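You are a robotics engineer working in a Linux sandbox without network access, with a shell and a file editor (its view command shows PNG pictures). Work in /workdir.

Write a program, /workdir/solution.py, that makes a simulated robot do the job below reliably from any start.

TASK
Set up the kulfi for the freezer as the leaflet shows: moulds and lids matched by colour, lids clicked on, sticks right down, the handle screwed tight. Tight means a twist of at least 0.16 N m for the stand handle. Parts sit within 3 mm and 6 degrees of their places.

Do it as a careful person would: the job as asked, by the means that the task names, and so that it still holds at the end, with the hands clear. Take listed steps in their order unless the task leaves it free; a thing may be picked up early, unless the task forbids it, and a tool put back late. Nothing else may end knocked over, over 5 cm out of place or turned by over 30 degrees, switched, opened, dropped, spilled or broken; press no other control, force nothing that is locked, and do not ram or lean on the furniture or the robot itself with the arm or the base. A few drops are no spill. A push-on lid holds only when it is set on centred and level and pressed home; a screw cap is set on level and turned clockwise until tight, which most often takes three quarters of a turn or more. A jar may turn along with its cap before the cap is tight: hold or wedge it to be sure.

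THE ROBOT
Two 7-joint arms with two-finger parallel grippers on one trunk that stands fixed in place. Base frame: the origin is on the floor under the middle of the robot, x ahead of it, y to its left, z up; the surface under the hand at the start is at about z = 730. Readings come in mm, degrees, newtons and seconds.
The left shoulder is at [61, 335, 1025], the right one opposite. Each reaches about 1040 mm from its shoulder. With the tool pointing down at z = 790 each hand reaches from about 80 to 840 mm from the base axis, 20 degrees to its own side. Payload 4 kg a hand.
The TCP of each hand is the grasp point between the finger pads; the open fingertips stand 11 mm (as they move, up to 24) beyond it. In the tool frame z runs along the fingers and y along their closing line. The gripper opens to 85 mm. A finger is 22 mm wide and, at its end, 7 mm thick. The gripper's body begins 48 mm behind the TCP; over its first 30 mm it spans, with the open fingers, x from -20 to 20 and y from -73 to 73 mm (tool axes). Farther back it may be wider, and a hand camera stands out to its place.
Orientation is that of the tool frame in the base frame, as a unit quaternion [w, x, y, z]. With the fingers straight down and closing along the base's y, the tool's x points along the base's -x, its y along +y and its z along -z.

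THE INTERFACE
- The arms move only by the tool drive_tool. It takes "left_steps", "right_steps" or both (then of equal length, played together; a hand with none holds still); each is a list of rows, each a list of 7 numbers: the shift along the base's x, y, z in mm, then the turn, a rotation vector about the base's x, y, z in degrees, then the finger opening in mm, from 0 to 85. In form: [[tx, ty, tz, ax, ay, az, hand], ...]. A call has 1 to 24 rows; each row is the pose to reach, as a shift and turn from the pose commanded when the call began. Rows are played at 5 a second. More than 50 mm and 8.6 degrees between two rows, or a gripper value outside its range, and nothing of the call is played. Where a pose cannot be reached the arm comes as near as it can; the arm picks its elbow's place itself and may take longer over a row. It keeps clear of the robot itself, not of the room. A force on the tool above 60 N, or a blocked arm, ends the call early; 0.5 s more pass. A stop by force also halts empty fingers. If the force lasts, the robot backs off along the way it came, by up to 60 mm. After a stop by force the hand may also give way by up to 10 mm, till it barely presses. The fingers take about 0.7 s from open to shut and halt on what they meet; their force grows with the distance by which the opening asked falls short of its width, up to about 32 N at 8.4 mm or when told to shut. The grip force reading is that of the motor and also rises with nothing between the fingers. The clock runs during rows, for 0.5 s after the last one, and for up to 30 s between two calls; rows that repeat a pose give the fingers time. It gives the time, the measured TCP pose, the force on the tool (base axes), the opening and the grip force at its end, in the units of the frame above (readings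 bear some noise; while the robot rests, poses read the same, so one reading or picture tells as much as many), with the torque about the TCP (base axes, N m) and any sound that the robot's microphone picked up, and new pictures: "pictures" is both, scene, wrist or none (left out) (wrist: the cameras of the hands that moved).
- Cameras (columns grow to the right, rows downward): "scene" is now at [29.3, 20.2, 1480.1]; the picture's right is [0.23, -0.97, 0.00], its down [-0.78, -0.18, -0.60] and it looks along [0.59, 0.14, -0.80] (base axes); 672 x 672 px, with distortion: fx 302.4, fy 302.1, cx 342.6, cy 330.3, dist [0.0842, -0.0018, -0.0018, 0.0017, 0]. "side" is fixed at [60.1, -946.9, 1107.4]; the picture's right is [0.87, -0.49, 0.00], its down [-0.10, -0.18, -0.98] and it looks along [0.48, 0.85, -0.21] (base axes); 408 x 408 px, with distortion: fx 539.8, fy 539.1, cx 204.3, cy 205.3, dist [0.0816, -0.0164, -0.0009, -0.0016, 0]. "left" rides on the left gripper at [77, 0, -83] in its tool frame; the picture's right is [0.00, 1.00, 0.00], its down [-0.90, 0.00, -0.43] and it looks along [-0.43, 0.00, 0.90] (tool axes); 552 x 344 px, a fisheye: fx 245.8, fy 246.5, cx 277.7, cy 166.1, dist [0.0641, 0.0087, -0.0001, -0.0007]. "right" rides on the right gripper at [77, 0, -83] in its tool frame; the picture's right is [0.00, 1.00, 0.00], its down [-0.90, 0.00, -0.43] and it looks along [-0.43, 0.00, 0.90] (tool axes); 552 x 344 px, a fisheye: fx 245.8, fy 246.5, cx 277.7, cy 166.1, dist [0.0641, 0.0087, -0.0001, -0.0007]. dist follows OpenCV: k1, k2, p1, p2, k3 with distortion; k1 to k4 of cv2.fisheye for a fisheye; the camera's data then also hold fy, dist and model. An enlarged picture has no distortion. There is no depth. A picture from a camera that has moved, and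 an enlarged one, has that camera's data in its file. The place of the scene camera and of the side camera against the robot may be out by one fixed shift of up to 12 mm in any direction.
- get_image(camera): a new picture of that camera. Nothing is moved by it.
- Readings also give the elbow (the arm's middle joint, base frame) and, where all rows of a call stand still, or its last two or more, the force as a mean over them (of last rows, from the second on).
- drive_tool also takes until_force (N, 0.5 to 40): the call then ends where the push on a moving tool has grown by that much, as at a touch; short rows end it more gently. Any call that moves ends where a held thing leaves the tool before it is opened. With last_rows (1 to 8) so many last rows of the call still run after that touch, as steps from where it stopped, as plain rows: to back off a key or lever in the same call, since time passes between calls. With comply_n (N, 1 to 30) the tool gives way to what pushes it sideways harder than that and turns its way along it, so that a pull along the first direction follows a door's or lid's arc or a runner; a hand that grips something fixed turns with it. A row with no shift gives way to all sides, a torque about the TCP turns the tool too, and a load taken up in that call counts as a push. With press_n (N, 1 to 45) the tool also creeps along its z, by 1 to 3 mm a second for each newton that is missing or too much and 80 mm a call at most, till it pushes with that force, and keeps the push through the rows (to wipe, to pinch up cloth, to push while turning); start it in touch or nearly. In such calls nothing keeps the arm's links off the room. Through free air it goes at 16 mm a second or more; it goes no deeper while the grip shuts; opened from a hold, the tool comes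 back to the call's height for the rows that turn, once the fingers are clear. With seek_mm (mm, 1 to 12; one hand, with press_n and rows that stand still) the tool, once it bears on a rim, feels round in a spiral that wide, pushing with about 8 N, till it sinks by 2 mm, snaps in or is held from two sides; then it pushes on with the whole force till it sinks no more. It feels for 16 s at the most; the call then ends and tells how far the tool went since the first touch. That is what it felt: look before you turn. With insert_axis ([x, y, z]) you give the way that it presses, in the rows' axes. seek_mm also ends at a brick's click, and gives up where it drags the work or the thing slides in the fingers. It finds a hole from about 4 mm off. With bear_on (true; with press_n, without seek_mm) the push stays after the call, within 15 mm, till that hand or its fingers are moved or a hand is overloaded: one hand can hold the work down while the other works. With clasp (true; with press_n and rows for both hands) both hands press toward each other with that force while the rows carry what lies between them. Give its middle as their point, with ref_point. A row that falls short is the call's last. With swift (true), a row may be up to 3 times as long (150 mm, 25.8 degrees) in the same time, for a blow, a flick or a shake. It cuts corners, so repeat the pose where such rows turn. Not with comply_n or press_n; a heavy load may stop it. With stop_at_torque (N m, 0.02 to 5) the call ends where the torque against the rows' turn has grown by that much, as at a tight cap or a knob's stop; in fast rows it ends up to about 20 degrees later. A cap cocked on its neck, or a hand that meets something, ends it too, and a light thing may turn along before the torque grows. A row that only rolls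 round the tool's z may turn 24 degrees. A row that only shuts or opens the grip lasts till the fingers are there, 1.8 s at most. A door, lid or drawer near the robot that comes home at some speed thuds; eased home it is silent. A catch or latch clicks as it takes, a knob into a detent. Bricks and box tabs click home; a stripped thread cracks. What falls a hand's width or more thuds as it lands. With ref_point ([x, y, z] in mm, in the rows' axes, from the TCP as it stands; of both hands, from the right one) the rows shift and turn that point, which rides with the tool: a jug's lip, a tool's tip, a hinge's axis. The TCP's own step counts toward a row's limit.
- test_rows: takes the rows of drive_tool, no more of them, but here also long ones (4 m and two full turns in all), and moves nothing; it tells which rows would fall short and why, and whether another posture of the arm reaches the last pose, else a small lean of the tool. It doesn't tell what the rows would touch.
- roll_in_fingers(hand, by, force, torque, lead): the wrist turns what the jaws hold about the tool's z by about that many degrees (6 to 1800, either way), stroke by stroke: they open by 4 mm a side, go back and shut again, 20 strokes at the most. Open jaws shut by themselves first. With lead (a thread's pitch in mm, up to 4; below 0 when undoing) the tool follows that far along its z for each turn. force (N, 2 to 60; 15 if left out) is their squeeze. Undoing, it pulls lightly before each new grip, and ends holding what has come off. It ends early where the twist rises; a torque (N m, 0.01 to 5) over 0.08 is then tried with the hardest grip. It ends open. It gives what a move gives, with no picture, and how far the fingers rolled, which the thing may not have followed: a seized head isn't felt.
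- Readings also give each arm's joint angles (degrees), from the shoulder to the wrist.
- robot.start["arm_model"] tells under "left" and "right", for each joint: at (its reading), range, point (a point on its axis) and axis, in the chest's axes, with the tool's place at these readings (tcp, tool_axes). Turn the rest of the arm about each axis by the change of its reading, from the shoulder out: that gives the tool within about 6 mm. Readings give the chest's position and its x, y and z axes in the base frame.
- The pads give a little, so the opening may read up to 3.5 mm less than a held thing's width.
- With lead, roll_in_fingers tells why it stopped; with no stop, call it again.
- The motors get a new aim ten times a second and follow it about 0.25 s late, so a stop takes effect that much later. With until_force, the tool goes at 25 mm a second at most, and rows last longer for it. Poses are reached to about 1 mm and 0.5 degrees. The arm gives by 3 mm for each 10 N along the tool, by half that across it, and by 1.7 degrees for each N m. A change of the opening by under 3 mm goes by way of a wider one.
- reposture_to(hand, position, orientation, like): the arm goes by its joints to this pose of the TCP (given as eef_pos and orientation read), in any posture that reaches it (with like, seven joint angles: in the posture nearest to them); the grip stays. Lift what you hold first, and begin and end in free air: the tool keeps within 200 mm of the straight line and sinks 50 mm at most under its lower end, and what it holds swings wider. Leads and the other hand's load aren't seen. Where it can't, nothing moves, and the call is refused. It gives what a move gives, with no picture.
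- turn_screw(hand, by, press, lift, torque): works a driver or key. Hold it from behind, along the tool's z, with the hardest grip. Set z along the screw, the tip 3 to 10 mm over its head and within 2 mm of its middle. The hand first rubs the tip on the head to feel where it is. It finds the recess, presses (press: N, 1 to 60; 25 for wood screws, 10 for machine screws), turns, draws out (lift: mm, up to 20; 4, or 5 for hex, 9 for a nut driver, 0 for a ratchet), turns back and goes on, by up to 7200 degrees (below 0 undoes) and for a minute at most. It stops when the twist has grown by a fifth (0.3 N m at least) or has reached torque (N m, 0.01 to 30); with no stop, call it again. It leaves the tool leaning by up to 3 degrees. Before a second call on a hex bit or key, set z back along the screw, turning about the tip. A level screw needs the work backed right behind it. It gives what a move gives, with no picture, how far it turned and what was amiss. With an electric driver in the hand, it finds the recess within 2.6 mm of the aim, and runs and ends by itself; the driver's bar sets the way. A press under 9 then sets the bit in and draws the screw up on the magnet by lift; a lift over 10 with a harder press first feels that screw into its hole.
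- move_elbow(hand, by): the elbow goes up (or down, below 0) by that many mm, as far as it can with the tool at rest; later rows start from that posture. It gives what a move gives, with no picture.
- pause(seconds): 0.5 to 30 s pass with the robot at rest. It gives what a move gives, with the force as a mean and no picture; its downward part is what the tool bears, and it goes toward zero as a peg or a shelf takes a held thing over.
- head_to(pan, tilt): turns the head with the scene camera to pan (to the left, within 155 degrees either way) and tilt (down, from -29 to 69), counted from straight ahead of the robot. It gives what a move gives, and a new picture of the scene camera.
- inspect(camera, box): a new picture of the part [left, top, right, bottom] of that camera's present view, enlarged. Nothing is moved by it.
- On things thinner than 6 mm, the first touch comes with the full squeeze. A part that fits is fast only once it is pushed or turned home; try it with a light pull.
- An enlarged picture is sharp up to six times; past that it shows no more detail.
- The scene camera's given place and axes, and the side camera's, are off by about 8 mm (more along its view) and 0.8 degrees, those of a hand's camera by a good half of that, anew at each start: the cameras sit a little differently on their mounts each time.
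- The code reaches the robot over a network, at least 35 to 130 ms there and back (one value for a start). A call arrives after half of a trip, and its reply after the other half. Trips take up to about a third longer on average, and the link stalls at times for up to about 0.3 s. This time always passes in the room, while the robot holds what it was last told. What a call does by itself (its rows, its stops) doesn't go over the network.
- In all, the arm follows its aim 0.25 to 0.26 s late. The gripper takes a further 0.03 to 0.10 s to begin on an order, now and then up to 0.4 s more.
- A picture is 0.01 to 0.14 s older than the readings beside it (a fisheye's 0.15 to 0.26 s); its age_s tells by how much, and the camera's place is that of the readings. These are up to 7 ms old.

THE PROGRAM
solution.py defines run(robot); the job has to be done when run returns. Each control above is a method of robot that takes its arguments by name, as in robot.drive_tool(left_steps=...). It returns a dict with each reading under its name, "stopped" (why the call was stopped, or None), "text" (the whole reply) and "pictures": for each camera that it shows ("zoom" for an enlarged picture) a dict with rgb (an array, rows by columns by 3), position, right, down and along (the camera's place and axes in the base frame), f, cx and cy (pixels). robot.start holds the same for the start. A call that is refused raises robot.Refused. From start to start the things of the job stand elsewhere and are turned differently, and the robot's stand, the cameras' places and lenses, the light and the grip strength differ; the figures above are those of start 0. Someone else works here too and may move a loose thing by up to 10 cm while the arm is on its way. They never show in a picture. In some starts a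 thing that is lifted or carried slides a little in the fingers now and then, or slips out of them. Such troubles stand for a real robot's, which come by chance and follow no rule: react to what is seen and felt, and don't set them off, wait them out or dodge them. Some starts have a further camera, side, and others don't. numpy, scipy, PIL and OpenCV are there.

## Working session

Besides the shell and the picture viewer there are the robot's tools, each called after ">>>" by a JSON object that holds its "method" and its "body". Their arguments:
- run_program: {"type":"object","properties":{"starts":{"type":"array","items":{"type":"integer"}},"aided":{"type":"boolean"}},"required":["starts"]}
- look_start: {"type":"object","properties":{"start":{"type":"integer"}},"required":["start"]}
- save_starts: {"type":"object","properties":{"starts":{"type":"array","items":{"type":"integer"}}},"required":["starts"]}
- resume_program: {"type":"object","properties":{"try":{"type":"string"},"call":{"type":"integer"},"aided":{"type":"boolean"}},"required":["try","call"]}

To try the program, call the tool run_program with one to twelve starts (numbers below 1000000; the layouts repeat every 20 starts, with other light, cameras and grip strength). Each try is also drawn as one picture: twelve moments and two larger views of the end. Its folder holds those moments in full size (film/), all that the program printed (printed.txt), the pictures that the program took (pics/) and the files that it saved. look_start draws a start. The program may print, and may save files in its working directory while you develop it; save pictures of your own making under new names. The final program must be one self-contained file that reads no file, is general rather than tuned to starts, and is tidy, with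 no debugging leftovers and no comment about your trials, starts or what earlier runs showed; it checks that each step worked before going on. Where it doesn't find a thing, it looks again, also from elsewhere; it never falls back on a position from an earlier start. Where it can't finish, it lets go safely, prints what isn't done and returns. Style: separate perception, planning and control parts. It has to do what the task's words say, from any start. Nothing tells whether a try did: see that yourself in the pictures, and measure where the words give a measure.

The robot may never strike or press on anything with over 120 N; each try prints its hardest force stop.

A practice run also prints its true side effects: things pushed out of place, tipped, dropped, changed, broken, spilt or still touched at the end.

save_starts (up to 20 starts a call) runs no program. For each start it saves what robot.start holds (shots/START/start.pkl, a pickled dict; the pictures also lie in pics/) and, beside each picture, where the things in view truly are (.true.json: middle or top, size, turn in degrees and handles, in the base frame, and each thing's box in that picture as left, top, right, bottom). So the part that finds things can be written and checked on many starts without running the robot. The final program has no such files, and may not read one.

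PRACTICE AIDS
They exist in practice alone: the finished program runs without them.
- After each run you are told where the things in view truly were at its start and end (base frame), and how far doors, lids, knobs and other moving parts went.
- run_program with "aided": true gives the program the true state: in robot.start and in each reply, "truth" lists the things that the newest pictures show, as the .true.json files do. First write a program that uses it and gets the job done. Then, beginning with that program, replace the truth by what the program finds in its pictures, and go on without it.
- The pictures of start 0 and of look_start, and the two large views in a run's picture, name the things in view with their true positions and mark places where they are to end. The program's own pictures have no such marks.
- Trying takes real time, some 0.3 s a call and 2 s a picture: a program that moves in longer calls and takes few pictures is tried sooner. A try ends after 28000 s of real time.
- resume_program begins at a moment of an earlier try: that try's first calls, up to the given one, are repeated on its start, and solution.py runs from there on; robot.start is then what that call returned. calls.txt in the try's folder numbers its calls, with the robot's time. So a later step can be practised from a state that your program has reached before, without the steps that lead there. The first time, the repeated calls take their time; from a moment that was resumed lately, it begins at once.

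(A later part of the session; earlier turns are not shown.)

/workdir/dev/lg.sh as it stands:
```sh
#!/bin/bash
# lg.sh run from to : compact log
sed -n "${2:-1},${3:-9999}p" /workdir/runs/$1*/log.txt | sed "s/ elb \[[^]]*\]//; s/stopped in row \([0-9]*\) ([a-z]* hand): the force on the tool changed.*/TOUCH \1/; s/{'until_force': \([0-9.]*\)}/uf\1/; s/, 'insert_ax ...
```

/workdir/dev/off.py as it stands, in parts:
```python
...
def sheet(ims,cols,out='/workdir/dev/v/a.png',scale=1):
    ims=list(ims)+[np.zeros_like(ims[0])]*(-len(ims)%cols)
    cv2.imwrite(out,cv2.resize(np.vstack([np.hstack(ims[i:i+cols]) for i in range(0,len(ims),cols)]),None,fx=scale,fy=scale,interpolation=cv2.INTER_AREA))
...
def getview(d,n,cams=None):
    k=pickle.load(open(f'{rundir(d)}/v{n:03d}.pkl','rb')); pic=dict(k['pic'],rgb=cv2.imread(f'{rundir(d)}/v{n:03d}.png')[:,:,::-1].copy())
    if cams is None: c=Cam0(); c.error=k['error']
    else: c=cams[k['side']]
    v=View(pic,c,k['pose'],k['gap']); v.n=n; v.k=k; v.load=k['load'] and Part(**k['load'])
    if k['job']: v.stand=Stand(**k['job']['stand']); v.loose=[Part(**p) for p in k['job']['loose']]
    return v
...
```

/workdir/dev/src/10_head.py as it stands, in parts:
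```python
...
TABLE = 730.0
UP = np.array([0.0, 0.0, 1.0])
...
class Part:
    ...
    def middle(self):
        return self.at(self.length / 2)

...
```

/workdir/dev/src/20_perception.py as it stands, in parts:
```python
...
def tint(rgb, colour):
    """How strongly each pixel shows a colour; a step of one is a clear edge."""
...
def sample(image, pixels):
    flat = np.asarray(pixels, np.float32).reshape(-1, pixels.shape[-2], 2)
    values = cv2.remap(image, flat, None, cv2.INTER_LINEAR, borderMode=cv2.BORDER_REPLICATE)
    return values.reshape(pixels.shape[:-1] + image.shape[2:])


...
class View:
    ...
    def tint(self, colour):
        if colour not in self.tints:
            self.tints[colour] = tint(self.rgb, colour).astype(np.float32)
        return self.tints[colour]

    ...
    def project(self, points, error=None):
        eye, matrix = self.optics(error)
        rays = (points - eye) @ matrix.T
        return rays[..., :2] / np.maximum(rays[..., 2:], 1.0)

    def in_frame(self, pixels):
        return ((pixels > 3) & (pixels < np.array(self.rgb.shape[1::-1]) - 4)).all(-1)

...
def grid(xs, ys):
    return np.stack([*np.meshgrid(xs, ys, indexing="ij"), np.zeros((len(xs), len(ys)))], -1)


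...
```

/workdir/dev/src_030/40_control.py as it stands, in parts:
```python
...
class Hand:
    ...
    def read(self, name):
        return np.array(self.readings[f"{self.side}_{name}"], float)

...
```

```bash
cd /workdir/dev; for s in 3 4 6 7; do echo "== $s"; grep -n "FALLEN\|RESCUE\|!!\|DROP\|<< put_in\|<< examine" /workdir/runs/032_start$s/log.txt | cut -c1-200 | sed 's/array//g; s/np.float64//; s/  */ /g'; done
```

```text
== 3
49: 110.1 DROP green mould(639.9,230.4,874.7 t0.2 s0.74)
72: 136.6 FALLEN [19, 16, 18, 15, 17, 14] ('green mould(641.3,243.0,766.1 t86.4 s0.88)', ([644.7, 286.8, 768.9]), ([0.08, 1. , 0.06])) 81 s
82: 182.2 FALLEN [20, 21, 22] ('green mould(641.2,243.0,764.7 t84.6 s0.79)', ([644.6, 286.6, 768.8]), ([0.08, 0.99, 0.09])) 3 s
83: 182.2 << examine green mould(641.2,243.0,764.7 t84.6 s0.79) mid [644.63 286.63 768.8 ] axis [0.08 0.99 0.09]
84: 182.2 RESCUE ('left', 'h', 40, 'open', 48, ([641. , 278.4, 784.7, -92.7, -15.2, 10.3]), 'cost', (2.1), 'axis(tool)', ([-0.98, -0. , 0.17]), 'slot', 0, 'lean', 15) 1 s
131: 239.0 << put_in 
146: 257.4 DROP orange mould(714.0,241.8,872.4 t0.2 s0.77)
170: 284.0 FALLEN [31, 28, 30, 27, 29, 26] ('orange mould(716.9,232.5,743.1 t83.5 s0.94)', ([724.7, 189.4, 748.1]), ([ 0.18, -0.98, 0.11])) 31 s
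180: 329.3 FALLEN [32, 33, 34] ('orange mould(716.2,231.9,743.6 t85.2 s0.79)', ([724.2, 188.8, 747.3]), ([ 0.18, -0.98, 0.08])) 4 s
181: 329.3 << examine orange mould(716.2,231.9,743.6 t85.2 s0.79) mid [724.18 188.8 747.32] axis [ 0.18 -0.98 0.08]
182: 329.3 RESCUE ('left', 'h', 40, 'open', 48, ([722.9, 195.6, 758. , -79.6, 14.8, 0. ]), 'cost', (1.5), 'axis(tool)', ([ 0.98, -0. , 0.17]), 'slot', 4, 'lean', 15) 1 s
227: 377.8 << put_in 
242: 396.5 DROP pink mould(721.2,309.8,870.7 t0.1 s0.74)
266: 422.5 FALLEN [43, 40, 42, 39, 41, 38] ('pink mould(721.1,310.6,746.4 t86.9 s0.95)', ([748.4, 345. , 748.7]), ([0.62, 0.78, 0.05])) 76 s
276: 468.2 FALLEN [44, 45, 46] ('pink mould(721.4,310.5,743.7 t83.2 s0.80)', ([748.5, 344.9, 748.9]), ([0.61, 0.78, 0.12])) 7 s
277: 468.2 << examine pink mould(721.4,310.5,743.7 t83.2 s0.80) mid [748.47 344.87 748.91] axis [0.61 0.78 0.12]
278: 468.2 RESCUE ('left', 'h', 40, 'open', 48, ([ 744. , 339.2, 759. , -128.2, -16.8, 0. ]), 'cost', (0.9), 'axis(tool)', ([-0.98, -0. , 0.17]), 'slot', 2, 'lean', 30) 
324: 528.9 << put_in 
336: 543.3 DROP orange lid(681.2,-198.3,873.8 t0.4 s0.99)
367: 611.9 << examine orange lid(691.9,-175.0,730.9 t0.0 s0.88) mid [ 691.86 -175. 740.39] axis [0. 0. 1.]
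399: 636.2 << put_in 
411: 649.0 DROP green lid(703.3,-280.4,873.8 t0.2 s1.00)
442: 713.1 << examine green lid(702.6,-278.9,730.8 t0.0 s0.93) mid [ 702.61 -278.93 740.26] axis [0. 0. 1.]
475: 738.4 << put_in 
490: 759.0 DROP stick(548.6,-111.7,873.5 t1.5 s1.00)
514: 787.2 FALLEN [79, 76, 78, 77, 75, 74] ('stick(570.5,14.9,732.6 t69.4 s0.79)', ([553.7, -41.2, 754.6]), ([-0.27, -0.9 , 0.35])) 29 s
523: 830.2 FALLEN [80, 81, 82] ('stick(571.5,15.5,733.1 t69.8 s0.93)', ([554.5, -40.6, 754.7]), ([-0.27, -0.9 , 0.35])) 5 s
524: 830.2 << examine stick(571.5,15.5,733.1 t69.8 s0.93) mid [554.51 -40.62 754.71] axis [-0.27 -0.9 0.35]
525: 830.2 RESCUE ('left', 'h', 25, 'open', 46, ([ 560.1, 6.2, 758.4, -145.3, 12.5, 38.1]), 'cost', (10.8), 'axis(tool)', ([ 0.79, -0.57, 0.22]), 'slot', 0, 'lean', 15)
531: 873.1 !! pick_up Trouble the left hand was stopped: stopped in row 5 (left hand): the force on the tool changed by as much as was asked; the commanded pose now lies on the row's line, as far alon
552: 901.6 FALLEN [88, 87, 85, 86, 84, 83] ('stick(570.4,14.8,731.5 t68.4 s0.79)', ([554. , -41. , 754.5]), ([-0.26, -0.89, 0.37])) 30 s
561: 943.8 FALLEN [89, 90, 91] ('stick(571.5,15.4,732.9 t69.8 s0.94)', ([554.5, -40.7, 754.5]), ([-0.27, -0.9 , 0.35])) 4 s
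562: 943.8 << examine stick(571.5,15.4,732.9 t69.8 s0.94) mid [554.46 -40.67 754.5 ] axis [-0.27 -0.9 0.35]
563: 943.8 RESCUE ('left', 'h', 25, 'open', 46, ([ 560.1, 6.1, 758.2, -145.3, 12.5, 38.1]), 'cost', (10.8), 'axis(tool)', ([ 0.79, -0.57, 0.22]), 'slot', 0, 'lean', 15)
569: 986.9 !! pick_up Trouble the left hand was stopped: stopped in row 5 (left hand): the force on the tool changed by as much as was asked; the commanded pose now lies on the row's line, as far alon
590:1015.2 FALLEN [94, 97, 93, 96, 95, 92] ('stick(570.7,15.0,731.8 t68.7 s0.81)', ([554.2, -40.8, 754.5]), ([-0.26, -0.89, 0.36])) 44 s
599:1058.2 FALLEN [98, 99, 100] ('stick(571.4,15.5,733.3 t69.7 s0.93)', ([554.4, -40.6, 754.9]), ([-0.27, -0.9 , 0.35])) 5 s
600:1058.2 << examine stick(571.4,15.5,733.3 t69.7 s0.93) mid [554.4 -40.62 754.93] axis [-0.27 -0.9 0.35]
601:1058.2 RESCUE ('left', 'h', 25, 'open', 46, ([ 560. , 6.2, 758.6, -145.3, 12.5, 38.1]), 'cost', (10.8), 'axis(tool)', ([ 0.79, -0.57, 0.22]), 'slot', 0, 'lean', 15)
610:1104.0 !! pick_up Trouble the fingers did not close on the stick
== 4
48: 114.6 DROP green mould(774.0,443.4,873.7 t0.0 s0.75)
72: 142.4 FALLEN [15, 14, 18, 13, 17, 16] ('green mould(774.5,428.9,742.9 t83.6 s0.94)', ([774.5, 472.7, 747.8]), ([-0. , 0.99, 0.11])) 73 s
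82: 189.4 FALLEN [19, 20, 21] ('green mould(774.6,429.0,743.0 t83.1 s0.78)', ([774.8, 472.7, 748.3]), ([0. , 0.99, 0.12])) 5 s
83: 189.4 << examine green mould(774.6,429.0,743.0 t83.1 s0.78) mid [774.75 472.7 748.32] axis [0. 0.99 0.12]
84: 189.4 RESCUE ('left', 'h', 30, 'open', 46, ([772.1, 459.7, 761.6, -91.9, 2.9, 9.9]), 'cost', (1.1), 'axis(tool)', ([-0.98, 0. , -0.17]), 'slot', 0, 'lean', 30) 1 s
131: 251.1 << put_in 
146: 271.9 DROP pink mould(634.8,617.8,874.2 t0.3 s0.74)
170: 299.9 FALLEN [27, 26, 30, 25, 29, 28] ('pink mould(625.9,646.5,745.9 t86.4 s0.88)', ([614.4, 688.9, 748.6]), ([-0.26, 0.96, 0.06])) 74 s
180: 347.0 FALLEN [31, 32, 33] ('pink mould(625.8,647.0,743.7 t84.6 s0.76)', ([614.1, 689.2, 747.9]), ([-0.27, 0.96, 0.09])) 3 s
181: 347.0 << examine pink mould(625.8,647.0,743.7 t84.6 s0.76) mid [614.08 689.23 747.88] axis [-0.27 0.96 0.09]
182: 347.0 RESCUE ('left', 'h', 40, 'open', 48, ([616. , 682.4, 758.7, -74.5, -15.4, 0. ]), 'cost', (0.7), 'axis(tool)', ([-0.98, 0. , 0.17]), 'slot', 5, 'lean', 30) 1 s
194: 363.5 !! hand_over Trouble the pink mould slipped out of the left hand
215: 390.2 FALLEN [36, 39, 35, 38, 34, 37] ('pink mould(607.6,591.7,746.1 t87.3 s0.93)', ([599.2, 634.9, 748.2]), ([-0.19, 0.98, 0.05])) 99 s
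225: 437.4 FALLEN [40, 41, 42] ('pink mould(607.3,592.2,743.2 t84.6 s0.78)', ([598.8, 635.1, 747.4]), ([-0.19, 0.98, 0.09])) 7 s
226: 437.4 << examine pink mould(607.3,592.2,743.2 t84.6 s0.78) mid [598.81 635.13 747.35] axis [-0.19 0.98 0.09]
227: 437.4 RESCUE ('left', 'h', 30, 'open', 46, ([601.3, 622.3, 757.2, -78.8, 4.6, 0. ]), 'cost', (1.0), 'axis(tool)', ([-0.98, 0. , -0.17]), 'slot', 5, 'lean', 30) 3 s
274: 499.2 << put_in 
289: 518.4 DROP orange mould(697.2,354.6,873.4 t0.0 s0.75)
313: 546.2 FALLEN [48, 47, 51, 46, 50, 49] ('orange mould(728.2,425.0,764.5 t83.5 s0.84)', ([692.2, 449.8, 769.5]), ([-0.82, 0.56, 0.11])) 36 s
323: 592.8 FALLEN [52, 53, 54] ('orange mould(728.8,425.2,765.2 t84.9 s0.75)', ([692.7, 450.1, 769.1]), ([-0.82, 0.57, 0.09])) 3 s
324: 592.8 << examine orange mould(728.8,425.2,765.2 t84.9 s0.75) mid [692.75 450.07 769.05] axis [-0.82 0.57 0.09]
325: 592.8 RESCUE ('left', 'h', 20, 'open', 44, ([711.6, 437.1, 779.1, -34.6, 4.9, -0. ]), 'cost', (1.2), 'axis(tool)', ([-0.98, 0. , -0.17]), 'slot', 1, 'lean', 40) 1 s
373: 651.5 << put_in 
386: 665.8 DROP pink lid(773.0,38.6,872.3 t0.5 s1.00)
418: 741.9 FALLEN [64, 65, 66] ('pink lid(777.4,43.2,749.2 t177.8 s0.95)', ([777.7, 43.3, 739.7]), ([ 0.04, 0.01, -1. ])) 2 s
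419: 741.9 << examine pink lid(777.4,43.2,749.2 t177.8 s0.95) mid [777.72 43.28 739.68] axis [ 0.04 0.01 -1. ]
420: 741.9 RESCUE ('right', 'h', 5.5, 'open', 63, ([771.1, 38.4, 756.6, 38.4, 32. , -0.9]), 'cost', (1.5), 'axis(tool)', ([-0.5 , -0. , 0.87]), 'slot', 5, 'lean', 15) 1 s
474: 811.4 << put_in 
485: 824.2 DROP orange lid(811.9,-28.0,874.2 t0.1 s1.00)
515: 895.4 FALLEN [76, 77, 78] ('orange lid(785.6,-47.3,749.0 t176.6 s0.94)', ([785.3, -47.8, 739.5]), ([-0.03, -0.05, -1. ])) 2 s
516: 895.4 << examine orange lid(785.6,-47.3,749.0 t176.6 s0.94) mid [785.3 -47.76 739.48] axis [-0.03 -0.05 -1. ]
517: 895.4 RESCUE ('right', 'h', 5.5, 'open', 63, ([781.3, -48.7, 756.9, 23. , 17.4, -2.3]), 'cost', (0.8), 'axis(tool)', ([-0.34, -0. , 0.94]), 'slot', 1, 'lean', 15) 1 s
558: 957.4 << put_in 
572: 974.1 DROP stick(613.5,3.5,876.8 t1.7 s0.97)
596:1002.8 FALLEN [84, 83, 87, 82, 86, 85] ('stick(628.9,-11.3,734.0 t89.9 s0.89)', ([666.5, -61.2, 734.1]), ([ 0.6, -0.8, 0. ])) 43 s
605:1046.2 FALLEN [88, 89, 90] ('stick(629.2,-10.9,733.1 t89.9 s0.94)', ([666.8, -60.8, 733.1]), ([ 0.6, -0.8, 0. ])) 14 s
606:1046.2 << examine stick(629.2,-10.9,733.1 t89.9 s0.94) mid [666.81 -60.8 733.15] axis [ 0.6 -0.8 0. ]
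607:1046.2 RESCUE ('right', 'h', 25, 'open', 21, ([687. , -87.6, 755.7, -53. , 10.1, 0. ]), 'cost', (4.1), 'axis(tool)', ([-0.98, 0. , -0.17]), 'slot', 5, 'lean', 10) 6 s
656:1107.2 << put_in 
670:1121.6 DROP stick(617.8,25.8,873.3 t2.7 s1.00)
694:1150.2 FALLEN [98, 97, 101, 96, 100, 99] ('stick(756.8,-11.1,735.1 t89.9 s0.86)', ([701.2, 17.6, 735.2]), ([-0.89, 0.46, 0. ])) 47 s
704:1196.5 FALLEN [102, 103, 104] ('stick(757.6,-11.2,733.8 t90.1 s0.94)', ([702. , 17.5, 733.7]), ([-0.89, 0.46, -0. ])) 10 s
705:1196.5 << examine stick(757.6,-11.2,733.8 t90.1 s0.94) mid [702.05 17.5 733.74] axis [-0.89 0.46 -0. ]
706:1196.5 RESCUE ('right', 'h', 25, 'open', 21, ([727.8, 4.2, 757.1, -27.4, 20.1, -0. ]), 'cost', (5.4), 'axis(tool)', ([-0.94, -0. , -0.34]), 'slot', 1, 'lean', 25) 5 s
757:1271.4 << put_in 
769:1283.1 DROP handle(606.4,214.4,874.6 t0.7 s0.89)
800:1355.0 << examine handle(605.9,213.2,730.9 t0.8 s0.93) mid [606.53 213.68 789.86] axis [0.01 0.01 1. ]
896:1508.9 << put_in 
== 6
49: 111.6 DROP green mould(718.2,378.4,872.1 t0.1 s0.78)
73: 138.5 FALLEN [16, 19, 15, 18, 14, 17] ('green mould(700.7,365.0,741.4 t80.2 s0.90)', ([695.1, 322. , 748.8]), ([-0.13, -0.98, 0.17])) 54 s
83: 183.9 FALLEN [20, 21, 22] ('green mould(700.8,365.1,744.2 t84.4 s0.80)', ([695.5, 321.6, 748.5]), ([-0.12, -0.99, 0.1 ])) 3 s
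84: 183.9 << examine green mould(700.8,365.1,744.2 t84.4 s0.80) mid [695.45 321.59 748.45] axis [-0.12 -0.99 0.1 ]
85: 183.9 RESCUE None 3 s
115: 215.9 << put_in 
123: 229.4 FALLEN [25, 26, 27] ('green mould(700.4,364.6,741.5 t76.7 s0.76)', ([695.8, 322. , 751.6]), ([-0.1 , -0.97, 0.23])) 4 s
124: 229.4 << examine green mould(700.4,364.6,741.5 t76.7 s0.76) mid [695.83 322.04 751.63] axis [-0.1 -0.97 0.23]
125: 229.4 RESCUE None 3 s
139: 251.5 DROP pink mould(762.5,543.9,873.5 t0.3 s0.74)
163: 278.4 FALLEN [31, 34, 30, 33, 29, 32] ('green mould(700.7,365.0,743.0 t84.1 s0.87)', ([695.3, 321.5, 747.5]), ([-0.12, -0.99, 0.1 ])) 93 s
164: 278.4 FALLEN [31, 34, 30, 33, 29, 32] ('pink mould(730.1,575.3,803.7 t117.0 s0.80)', ([724.6, 614.1, 783.7]), ([-0.12, 0.88, -0.45])) 89 s
174: 324.3 FALLEN [35, 36, 37] ('green mould(700.4,364.5,741.6 t77.2 s0.78)', ([695.8, 321.8, 751.4]), ([-0.11, -0.97, 0.22])) 4 s
175: 324.3 << examine green mould(700.4,364.5,741.6 t77.2 s0.78) mid [695.77 321.8 751.36] axis [-0.11 -0.97 0.22]
176: 324.3 RESCUE None 4 s
185: 347.4 FALLEN [38, 39, 40] ('pink mould(747.2,582.9,743.3 t84.8 s0.79)', ([733.1, 624.4, 747.3]), ([-0.32, 0.94, 0.09])) 3 s
186: 347.4 << examine pink mould(747.2,582.9,743.3 t84.8 s0.79) mid [733.1 624.43 747.27] axis [-0.32 0.94 0.09]
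187: 347.4 RESCUE ('left', 'h', 40, 'open', 48, ([733. , 615.4, 763.3, -69.5, -15.1, 10.3]), 'cost', (2.2), 'axis(tool)', ([-0.98, 0. , 0.17]), 'slot', 5, 'lean', 15) 1 s
233: 403.5 << put_in 
242: 419.9 FALLEN [43, 44, 45] ('green mould(700.4,364.4,741.4 t77.5 s0.76)', ([695.6, 321.7, 750.9]), ([-0.11, -0.97, 0.22])) 8 s
243: 419.9 << examine green mould(700.4,364.4,741.4 t77.5 s0.76) mid [695.63 321.73 750.94] axis [-0.11 -0.97 0.22]
244: 419.9 RESCUE None 8 s
258: 443.2 DROP green mould(560.5,358.9,873.6 t0.0 s0.75)
282: 469.1 FALLEN [49, 52, 48, 51, 47, 50] ('green mould(700.4,365.1,743.6 t84.6 s0.88)', ([695.1, 321.6, 747.8]), ([-0.12, -0.99, 0.09])) 51 s
283: 469.1 FALLEN [49, 52, 48, 51, 47, 50] None 126 s
293: 514.8 FALLEN [53, 54, 55] ('green mould(700.5,365.0,743.0 t85.0 s0.77)', ([695.3, 321.5, 746.9]), ([-0.12, -0.99, 0.09])) 2 s
294: 514.8 << examine green mould(700.5,365.0,743.0 t85.0 s0.77) mid [695.27 321.5 746.91] axis [-0.12 -0.99 0.09]
295: 514.8 RESCUE None 2 s
325: 543.8 << put_in 
337: 558.6 DROP pink lid(744.1,-16.5,873.2 t0.2 s1.00)
368: 624.0 FALLEN [65, 66, 67] ('pink lid(730.5,-29.7,749.8 t179.5 s0.95)', ([730.5, -29.7, 740.3]), ([-0. , -0.01, -1. ])) 2 s
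369: 624.0 << examine pink lid(730.5,-29.7,749.8 t179.5 s0.95) mid [730.52 -29.75 740.3 ] axis [-0. -0.01 -1. ]
370: 624.0 RESCUE ('right', 'h', 5.5, 'open', 63, ([726.3, -31.6, 757.1, 25.7, 19.7, -0.5]), 'cost', (0.9), 'axis(tool)', ([-0.34, 0. , 0.94]), 'slot', 5, 'lean', 15) 1 s
422: 684.2 << put_in 
434: 701.8 DROP orange lid(825.1,-61.3,874.7 t0.1 s1.00)
465: 768.7 FALLEN [77, 78, 79] ('orange lid(812.0,25.2,748.4 t176.3 s0.93)', ([812.6, 25.2, 738.9]), ([ 0.06, -0. , -1. ])) 2 s
466: 768.7 << examine orange lid(812.0,25.2,748.4 t176.3 s0.93) mid [812.6 25.23 738.91] axis [ 0.06 -0. -1. ]
467: 768.7 RESCUE ('right', 'h', 5.5, 'open', 63, ([804.1, 22.6, 755.9, 20.4, 33.4, -1.5]), 'cost', (1.5), 'axis(tool)', ([-0.5 , -0. , 0.87]), 'slot', 1, 'lean', 15) 2 s
510: 838.5 << put_in 
525: 854.6 DROP stick(562.8,-25.9,874.4 t1.9 s1.00)
549: 882.0 FALLEN [85, 88, 84, 87, 83, 86] ('stick(563.0,-37.8,763.8 t90.2 s0.80)', ([ 563.2, -100.3, 763.6]), ([ 0., -1., -0.])) 140 s
558: 924.5 FALLEN [89, 90, 91] ('stick(562.9,-37.9,761.0 t90.0 s0.91)', ([ 562.9, -100.4, 760.9]), ([ 0., -1., -0.])) 7 s
559: 924.5 << examine stick(562.9,-37.9,761.0 t90.0 s0.91) mid [ 562.94 -100.38 760.94] axis [ 0. -1. -0.]
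560: 924.5 RESCUE ('right', 'h', 55, 'open', 21, ([562.9, -92.9, 782. , 90.1, 0. , -0. ]), 'cost', (2.4), 'axis(tool)', ([-1., 0., -0.]), 'slot', 5, 'lean', 10) 16 s
614:1003.9 << put_in 
629:1017.7 DROP stick(555.2,-0.1,873.5 t2.1 s0.98)
655:1044.8 FALLEN [99, 102, 98, 101, 97, 100] ('stick(820.6,-48.6,733.9 t89.9 s0.94)', ([795.9, 8.8, 734. ]), ([-0.4 , 0.92, 0. ])) 45 s
664:1087.6 << examine stick(553.5,-75.0,736.7 t4.7 s0.98) mid [549.08 -72.46 798.95] axis [-0.07 0.04 1. ]
699:1116.3 << put_in 
711:1127.3 DROP handle(569.2,114.5,873.8 t0.5 s0.80)
733:1154.1 FALLEN [113, 116, 112, 115, 111, 114] ('handle(569.9,117.0,741.2 t86.7 s0.93)', ([581.3, 174.8, 744.6]), ([0.19, 0.98, 0.06])) 25 s
743:1199.0 FALLEN [117, 118, 119] ('handle(570.3,116.7,740.5 t86.2 s0.91)', ([581.7, 174.5, 744.4]), ([0.19, 0.98, 0.07])) 5 s
744:1199.0 << examine handle(570.3,116.7,740.5 t86.2 s0.91) mid [581.72 174.47 744.41] axis [0.19 0.98 0.07]
745:1199.0 RESCUE ('left', 'h', 75, 'open', 29, ([575.5, 178.8, 763.7, -89.6, -31.8, 23.7]), 'cost', (5.6), 'axis(tool)', ([-0.87, -0. , 0.5 ]), 'slot', None, 'lean', 30) 3 s
861:1414.7 << put_in 
== 7
49: 111.6 DROP green mould(717.3,348.9,872.8 t0.1 s0.77)
73: 138.3 FALLEN [16, 19, 15, 18, 17, 14] ('green mould(741.8,362.4,744.9 t86.4 s0.94)', ([778.5, 386.5, 747.7]), ([0.83, 0.55, 0.06])) 56 s
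83: 184.7 FALLEN [20, 21, 22] ('green mould(742.3,362.9,743.3 t86.0 s0.79)', ([779. , 387. , 746.4]), ([0.83, 0.55, 0.07])) 4 s
84: 184.7 << examine green mould(742.3,362.9,743.3 t86.0 s0.79) mid [779.03 386.99 746.36] axis [0.83 0.55 0.07]
85: 184.7 RESCUE ('left', 'h', 40, 'open', 48, ([ 771. , 385. , 761.4, -145. , -13.9, 10.3]), 'cost', (1.6), 'axis(tool)', ([-0.98, 0. , 0.17]), 'slot', 0, 'lean', 15) 1
132: 246.5 << put_in 
147: 265.1 DROP orange mould(712.6,222.3,872.6 t0.3 s0.67)
171: 292.0 FALLEN [28, 31, 27, 30, 29, 26] ('orange mould(715.1,230.9,742.3 t81.4 s0.92)', ([727.9, 272.5, 748.9]), ([0.29, 0.94, 0.15])) 48 s
181: 337.0 FALLEN [32, 33, 34] ('orange mould(714.4,231.4,743.0 t84.4 s0.79)', ([727.8, 273.1, 747.3]), ([0.31, 0.95, 0.1 ])) 4 s
182: 337.0 << examine orange mould(714.4,231.4,743.0 t84.4 s0.79) mid [727.8 273.06 747.28] axis [0.31 0.95 0.1 ]
183: 337.0 RESCUE ('left', 'h', 30, 'open', 46, ([ 723.2, 258.8, 757.1, -107.9, -5.6, -0. ]), 'cost', (0.9), 'axis(tool)', ([-1., -0., 0.]), 'slot', 4, 'lean', 15) 2 s
230: 395.1 << put_in 
245: 413.7 DROP pink mould(654.1,469.7,873.3 t0.3 s0.73)
269: 439.7 FALLEN [40, 43, 39, 42, 41, 38] ('pink mould(735.8,650.9,767.3 t100.0 s0.88)', ([776.9, 664.6, 759.7]), ([ 0.93, 0.31, -0.17])) 152 s
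274: 478.2 !! examine Trouble the left hand was stopped: out of reach
278: 483.3 !! clear_hands Trouble the left hand was stopped: out of reach
298: 505.9 FALLEN [46, 45, 49, 48, 44, 47] ('pink mould(735.0,649.9,760.8 t95.3 s0.88)', ([776.6, 663.7, 756.7]), ([ 0.94, 0.31, -0.09])) 109 s
303: 544.0 !! examine Trouble the left hand was stopped: out of reach
307: 549.2 !! clear_hands Trouble the left hand was stopped: out of reach
```

```bash
cd /workdir/dev; sed -n 269,280p /workdir/runs/032_start7/log.txt | sed 's/  */ /g' | cut -c1-420; echo; W=200 ./lg.sh 032_start3 525 533;  W=200 ./lg.sh 032_start3 602 612
```

```text
 439.7 FALLEN [40, 43, 39, 42, 41, 38] ('pink mould(735.8,650.9,767.3 t100.0 s0.88)', array([776.9, 664.6, 759.7]), array([ 0.93, 0.31, -0.17])) 152 s
 439.7 << survey stand [689.37 89.07 730. ] -90.8 board 263 green lid(655.6,-240.2,730.5 t0.0 s0.96) green lid(822.3,-251.9,730.6 t0.0 s0.95) orange lid(755.1,-163.0,730.6 t0.0 s0.92) orange lid(622.7,-167.3,730.7 t0.0 s0.92) pink lid(662.6,-76.6,730.6 t0.0 s0.92) pink lid(746.0,-63.4,730.5 t0.0 s0.92) green mould(549.4,300.1,733.4 t0.0 s0.78) orange mould(552.6,221.9,734.8 t0.0 s0.92) pink mould(564.5,479.2,729.9 t0
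 439.7 >> examine pink mould(735.8,650.9,767.3 t100.0 s0.88)
 473.2 drive r 14 -> [ 479.4 -430.3 1060.4 0.2 -0. -0.1] miss [ 0.6 0.3 -0.4] gap 85.2 F [0.6 0. 0.2] Tz 0.03 elb [-10 16 3 83 -1 79 14]
 478.2 drive l 22 -> [719.6 630.4 972.5 97.9 11.7 -21.7] miss [-3.5 15.7 -9.2] gap 84.8 F [ -9.1 -25.2 6.1] Tz 1.57 elb [ -5 47 39 60 -30 56 -55]
 478.2 !! examine Trouble the left hand was stopped: out of reach
 478.2 >> clear_hands
 479.2 drive l 2 -> [708.9 622.3 992. 95.7 8.3 -18.9] miss [-2.9 -1.4 16.9] gap 84.8 F [ 1. -16.8 -8. ] Tz 0.36 elb [ -8 46 37 55 -30 64 -54]
 483.3 drive l 17 -> [ 473.6 444.5 1067.9 0.9 -1.4 -0.1] miss [ 6.4 -14.5 -7.9] gap 84.8 F [-0.3 0.1 -0.5] Tz -0.02 elb [-4 17 15 81 -4 82 19]
 483.3 !! clear_hands Trouble the left hand was stopped: out of reach
 483.3 >> clear_hands
 484.2 drive l 2 -> [ 474.2 443.8 1107.4 0.9 -1.4 -0.1] miss [0.4 0.8 0.5] gap 84.8 F [ 1.1 -0.1 0. ] Tz -0.01 elb [-4 16 15 75 -4 89 18]

 830.2 RESCUE ('left', 'h', 25, 'open', 46, array([ 560.1, 6.2, 758.4, -145.3, 12.5, 38.1]), 'cost', np.float64(10.8), 'axis(tool)', array([ 0.79, -0.57, 0.22]), 'slot', 0, 'lean', 15) 65 s
 863.5 drive r 13 -> [ 480.3 -430.8 1061.8 0.1 -0. 0. ] miss [-0.3 0.8 -1.8] gap 85.2 F [-0.5 -0.1 -0.4] Tz 0.01
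 863.5 >> pick_up left 
 869.0 drive l 24 -> [ 549. 52.2 917.8 -138.9 11.7 36.6] miss [-2.6 1.3 -1. ] gap 46.2 F [-0.1 -0.3 0.3] Tz -0.01
 870.6 drive l 5 -> [ 551.6 34.6 795.3 -145.5 12.6 38.1] miss [-2.1 1.8 1.5] gap 46.2 F [ 1. 0.9 -0.2] Tz -0.04
 873.1 drive l 5 uf5 -> [ 558.1 11.9 766.2 -145.4 12.5 37.9] miss [ 0.3 -0.9 -1.6] gap 46.2 F [0.3 1. 0.7] Tz 0.0 TOUCH 5
 873.1 !! pick_up Trouble the left hand was stopped: TOUCH 5
 873.1 >> clear_hands
 874.3 drive l 3 -> [ 549.4 37.8 796.9 -145.4 12.5 38. ] miss [ 0.4 -1.8 0.1] gap 46.2 F [ 0.7 -0.3 0.6] Tz 0.02
1091.4 drive r 13 -> [ 478.6 -429. 1059.4 -0.5 -0. 0. ] miss [ 1.4 -1. 0.6] gap 85.2 F [-0.3 -0.4 0. ] Tz -0.01
1091.4 >> pick_up left 
1096.9 drive l 24 -> [ 546.7 53.3 917.1 -138.9 11.7 36.3] miss [-0.3 0.3 -0.4] gap 46.4 F [-0.3 1.3 0.1] Tz -0.02
1098.5 drive l 5 -> [ 550.2 32.8 798.7 -145.4 12.7 38.2] miss [-0.7 3.6 -1.7] gap 46.4 F [-1.2 -0.6 -0.1] Tz -0.03
1100.7 drive l 5 uf5 -> [ 557.8 11.1 766. -145.2 12.7 38. ] miss [ 0.5 -0.1 -1.2] gap 46.4 F [0.4 0.4 1.3] Tz -0.01
1101.8 drive l 8 uf3 -> [ 558.1 11.1 766. -145.2 12.7 38. ] miss [ 2.6 -6.7 -9.7] gap 46.4 F [-0.2 0.5 0.2] Tz 0.01 TOUCH 3
1102.8 drive l 2 -> [ 558. 11.1 766. -145.2 12.7 38. ] miss [0.1 0. 0.5] gap 46.4 F [ 0. -0.7 0.4] Tz -0.01
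1104.0 drive l 1 -> [ 558.8 11. 766. -145.2 12.7 38. ] miss [-0.7 0.1 0.4] gap 0.2 F [-0.3 0. -0.3] Tz 0.01
1104.0 !! pick_up Trouble the fingers did not close on the stick
1104.0 >> clear_hands
1104.9 drive l 1 -> [ 558.7 11. 766. -145.2 12.7 38. ] miss [-0.6 0.1 0.4] gap 12.1 F [ 2.1 -0.1 -0.1] Tz -0.01
```

```bash
cd /workdir/dev; cat > /tmp/s.py <<'E'
exec(open('off.py').read())
ims=[getview('032_start3',n).picture['rgb'][:,:,::-1] for n in (80,81,82)]+[getview('032_start6',n).picture['rgb'][:,:,::-1] for n in (53,54,55)]
sheet([cv2.resize(i,(448,448)) for i in ims],3)
E
python3 /tmp/s.py
```

```text
(no output)
```

View /workdir/dev/v/a.png

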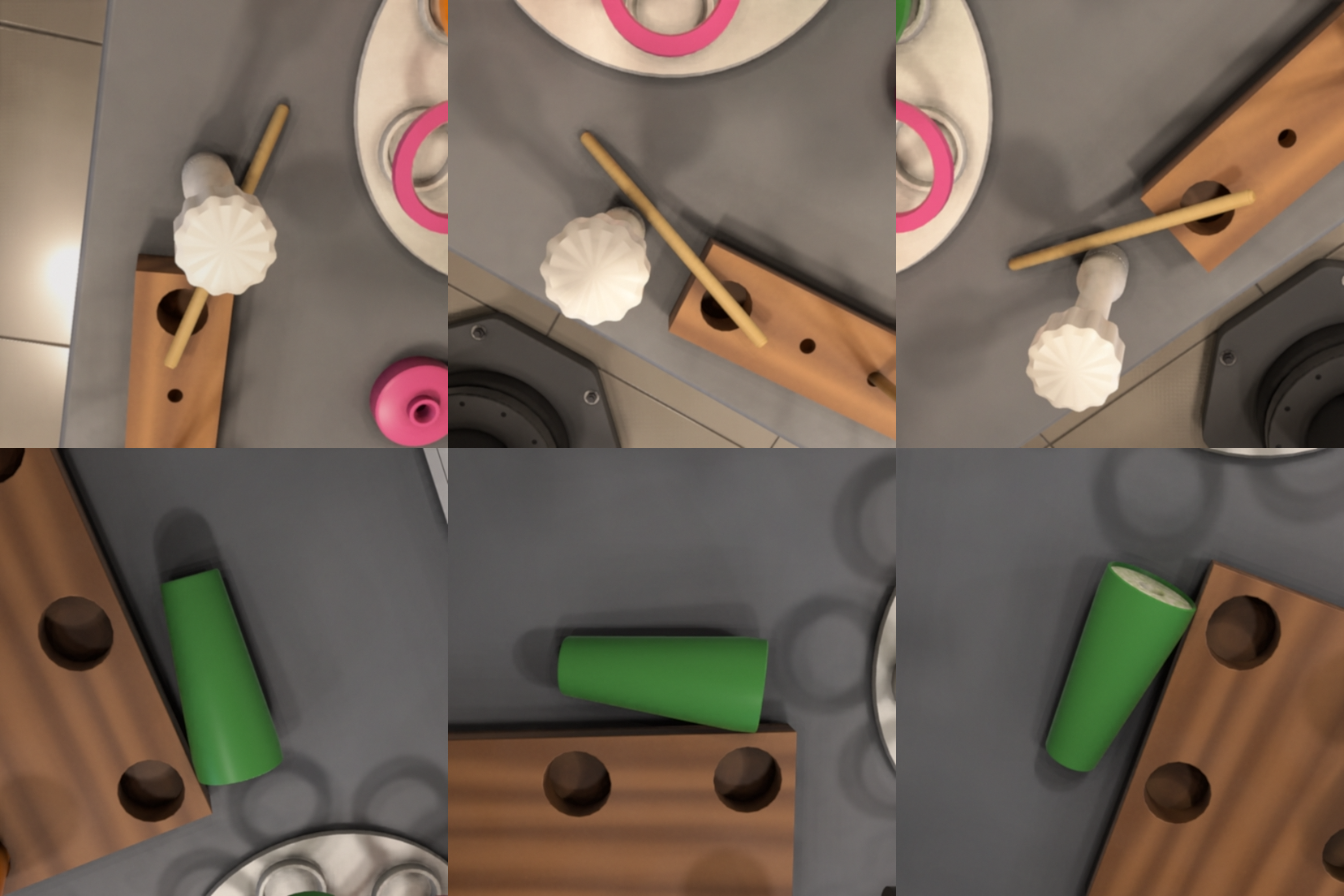

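View /workdir/runs/032_start7/film.png

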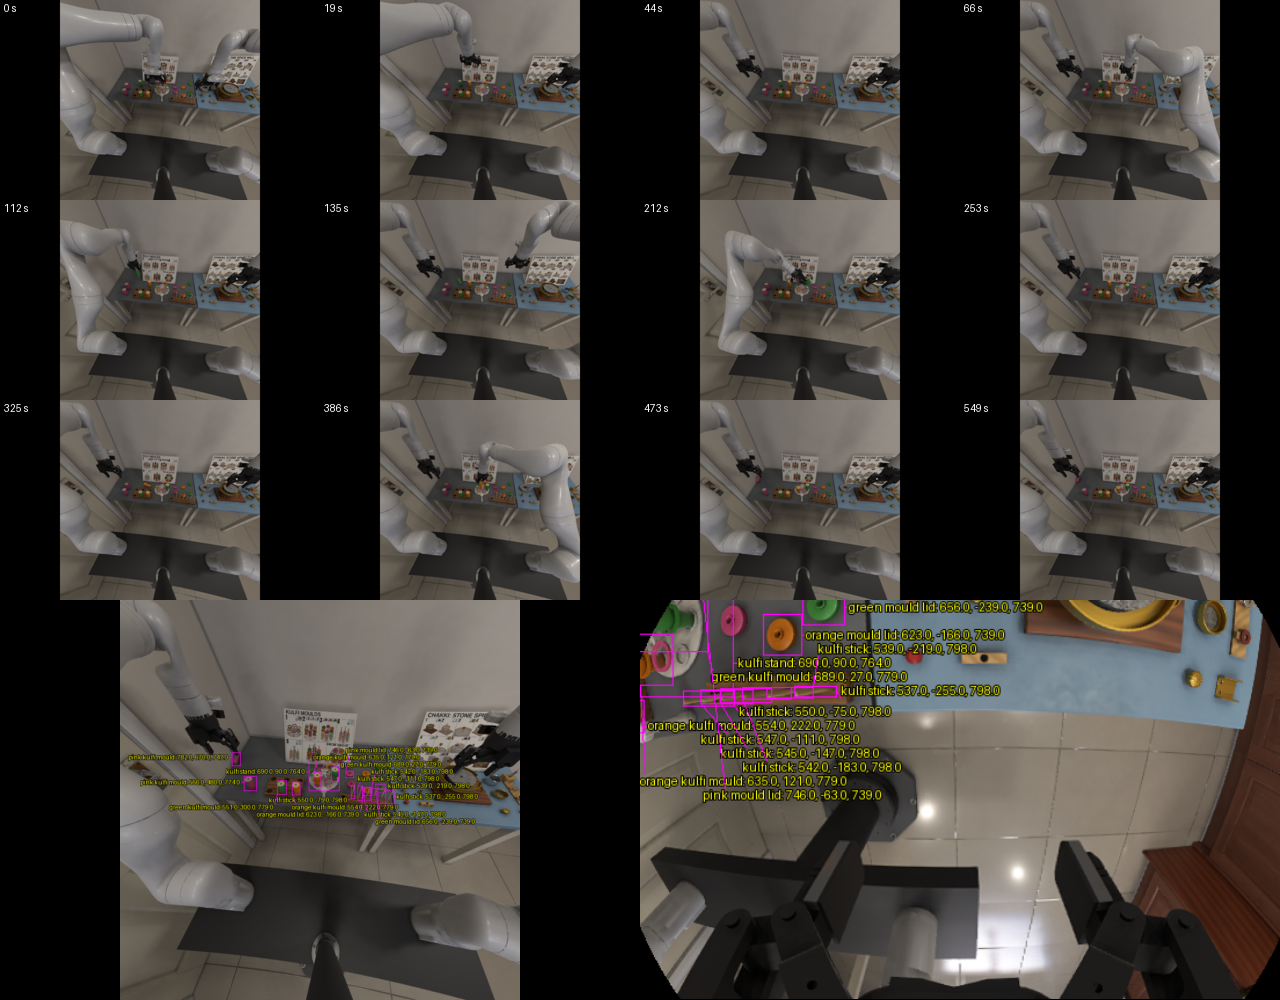

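```bash
cd /workdir/dev; ls -d /workdir/runs/0[23]* | xargs -n1 basename | tr '\n' ' '; ls /workdir/shots | tr '\n' ' '; cat > /tmp/s.py <<'E'
exec(open('off.py').read())
runs=['032_start3','032_start4','032_start6','032_start7','030_start33','030_start34','030_start35','030_start37','030_start38','030_start39','028_start31','028_start32']
ims=[]
for r in runs:
    v=getview(r,1); v9=getview(r,13); v.camera.error=v9.k['job']['errors']['left']; sy=v9.stand.middle[1]
    pl=grid(np.arange(1100,400,-2.5),np.arange(sy+750,sy-50,-2.5))+TABLE*UP
    px=v.project(pl); im=(sample(v.rgb,px)*v.in_frame(px)[...,None]).astype(np.uint8)[:,:,::-1].copy()
    for d in (500,600,700): cv2.line(im,(int((750-d)/2.5),0),(int((750-d)/2.5),12),(0,255,255),1)
    cv2.putText(im,r[9:]+' y%d'%sy,(150,20),0,0.6,(0,0,255),2); ims.append(im)
sheet(ims,4)
E
python3 /tmp/s.py
```

```text
020_start2 021_start2 022_start16 022_start9 023_start23 023_start24 023_start26 023_start27 024_start27 024_start28 025_start28 025_start29 025_start30 025_start31 026_start2 026_start9 027_start16 027_start5 028_start31 028_start32 029_start11 029_start9 030_start33 030_start34 030_start35 030_start37 030_start38 030_start39 031_start3 031_start4 031_start6 031_start7 032_start3 032_start4 032_start6 032_start7 0 1 10 11 12 13 14 15 16 17 18 19 2 3 4 5 6 7 8 9 
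```

View /workdir/dev/v/a.png

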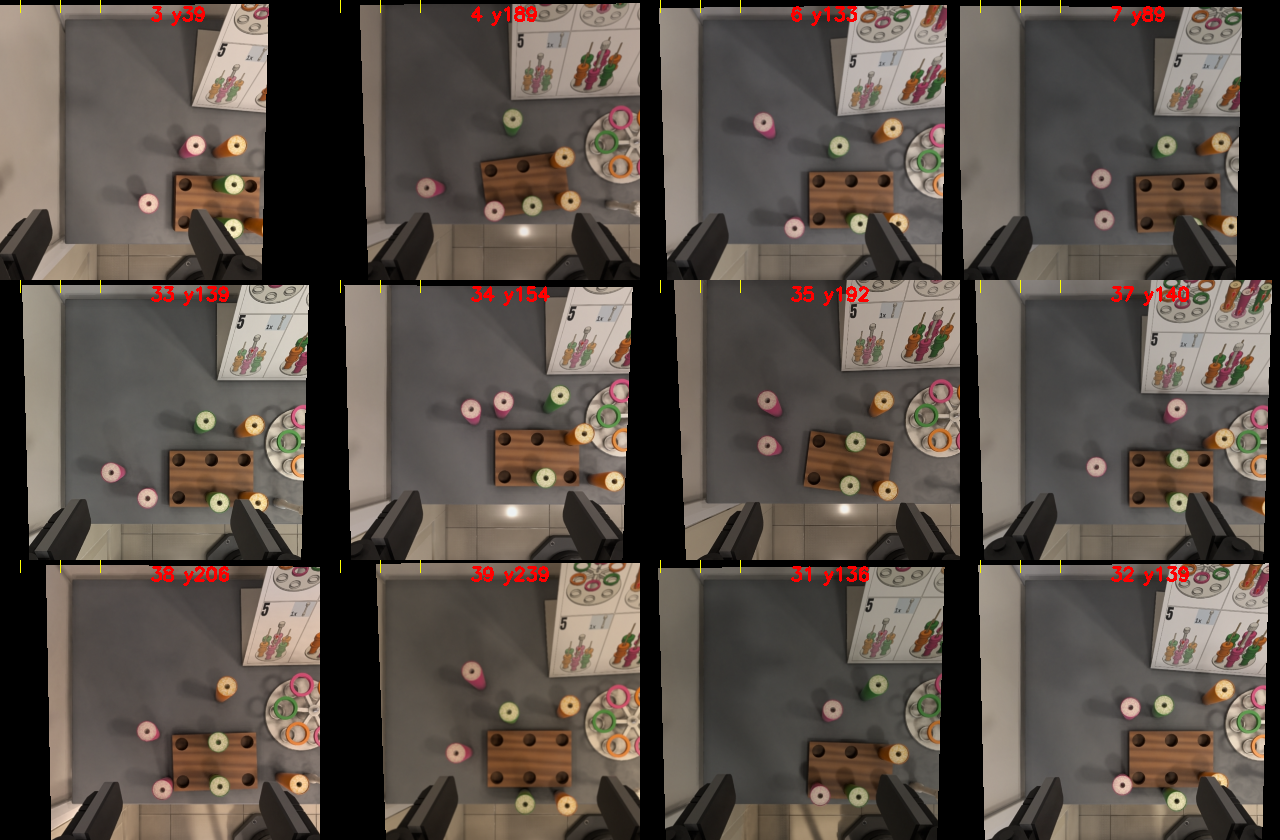

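```bash
cd /workdir/dev; cat > /tmp/s.py <<'E'
exec(open('off.py').read())
import os
im=np.full((900,1200,3),255,np.uint8); seen=set(); k=0
for d in sorted(glob.glob('/workdir/runs/0[23]*'))[::-1]:
    r=os.path.basename(d); s=int(r.split('start')[1])
    if s in seen or not os.path.exists(d+'/v013.pkl'): continue
    seen.add(s)
    try: v=getview(r,1); v9=getview(r,13); v.camera.error=v9.k['job']['errors']['left']; sy=v9.stand.middle[1]
    except Exception as e: continue
    ys=np.arange(sy+350,sy+800,2.5); pl=grid(np.arange(650,950,5.),ys)+TABLE*UP
    px=v.project(pl); l=np.where(v.in_frame(px),sample(v.tint('white'),px),np.nan); l=np.nanmedian(l,0); l-=l[:20].mean()
    ox,oy=(k%5)*240,(k//5)*150+110; k+=1
    pts=np.c_[ox+np.arange(len(l))*1.3,oy-l*35][np.isfinite(l)].astype(np.int32); cv2.polylines(im,[pts],False,(0,0,0)); cv2.line(im,(ox,oy),(ox+234,oy),(200,200,200))
    for dd in (500,600,700): cv2.line(im,(int(ox+(dd-350)*.52),oy+20),(int(ox+(dd-350)*.52),oy+30),(0,0,255))
    cv2.putText(im,'%d y%d'%(s,sy),(ox,oy-70),0,0.5,(255,0,0))
cv2.imwrite('v/a.png',im)
E
python3 /tmp/s.py 2>/dev/null
```

```text
(no output)
```

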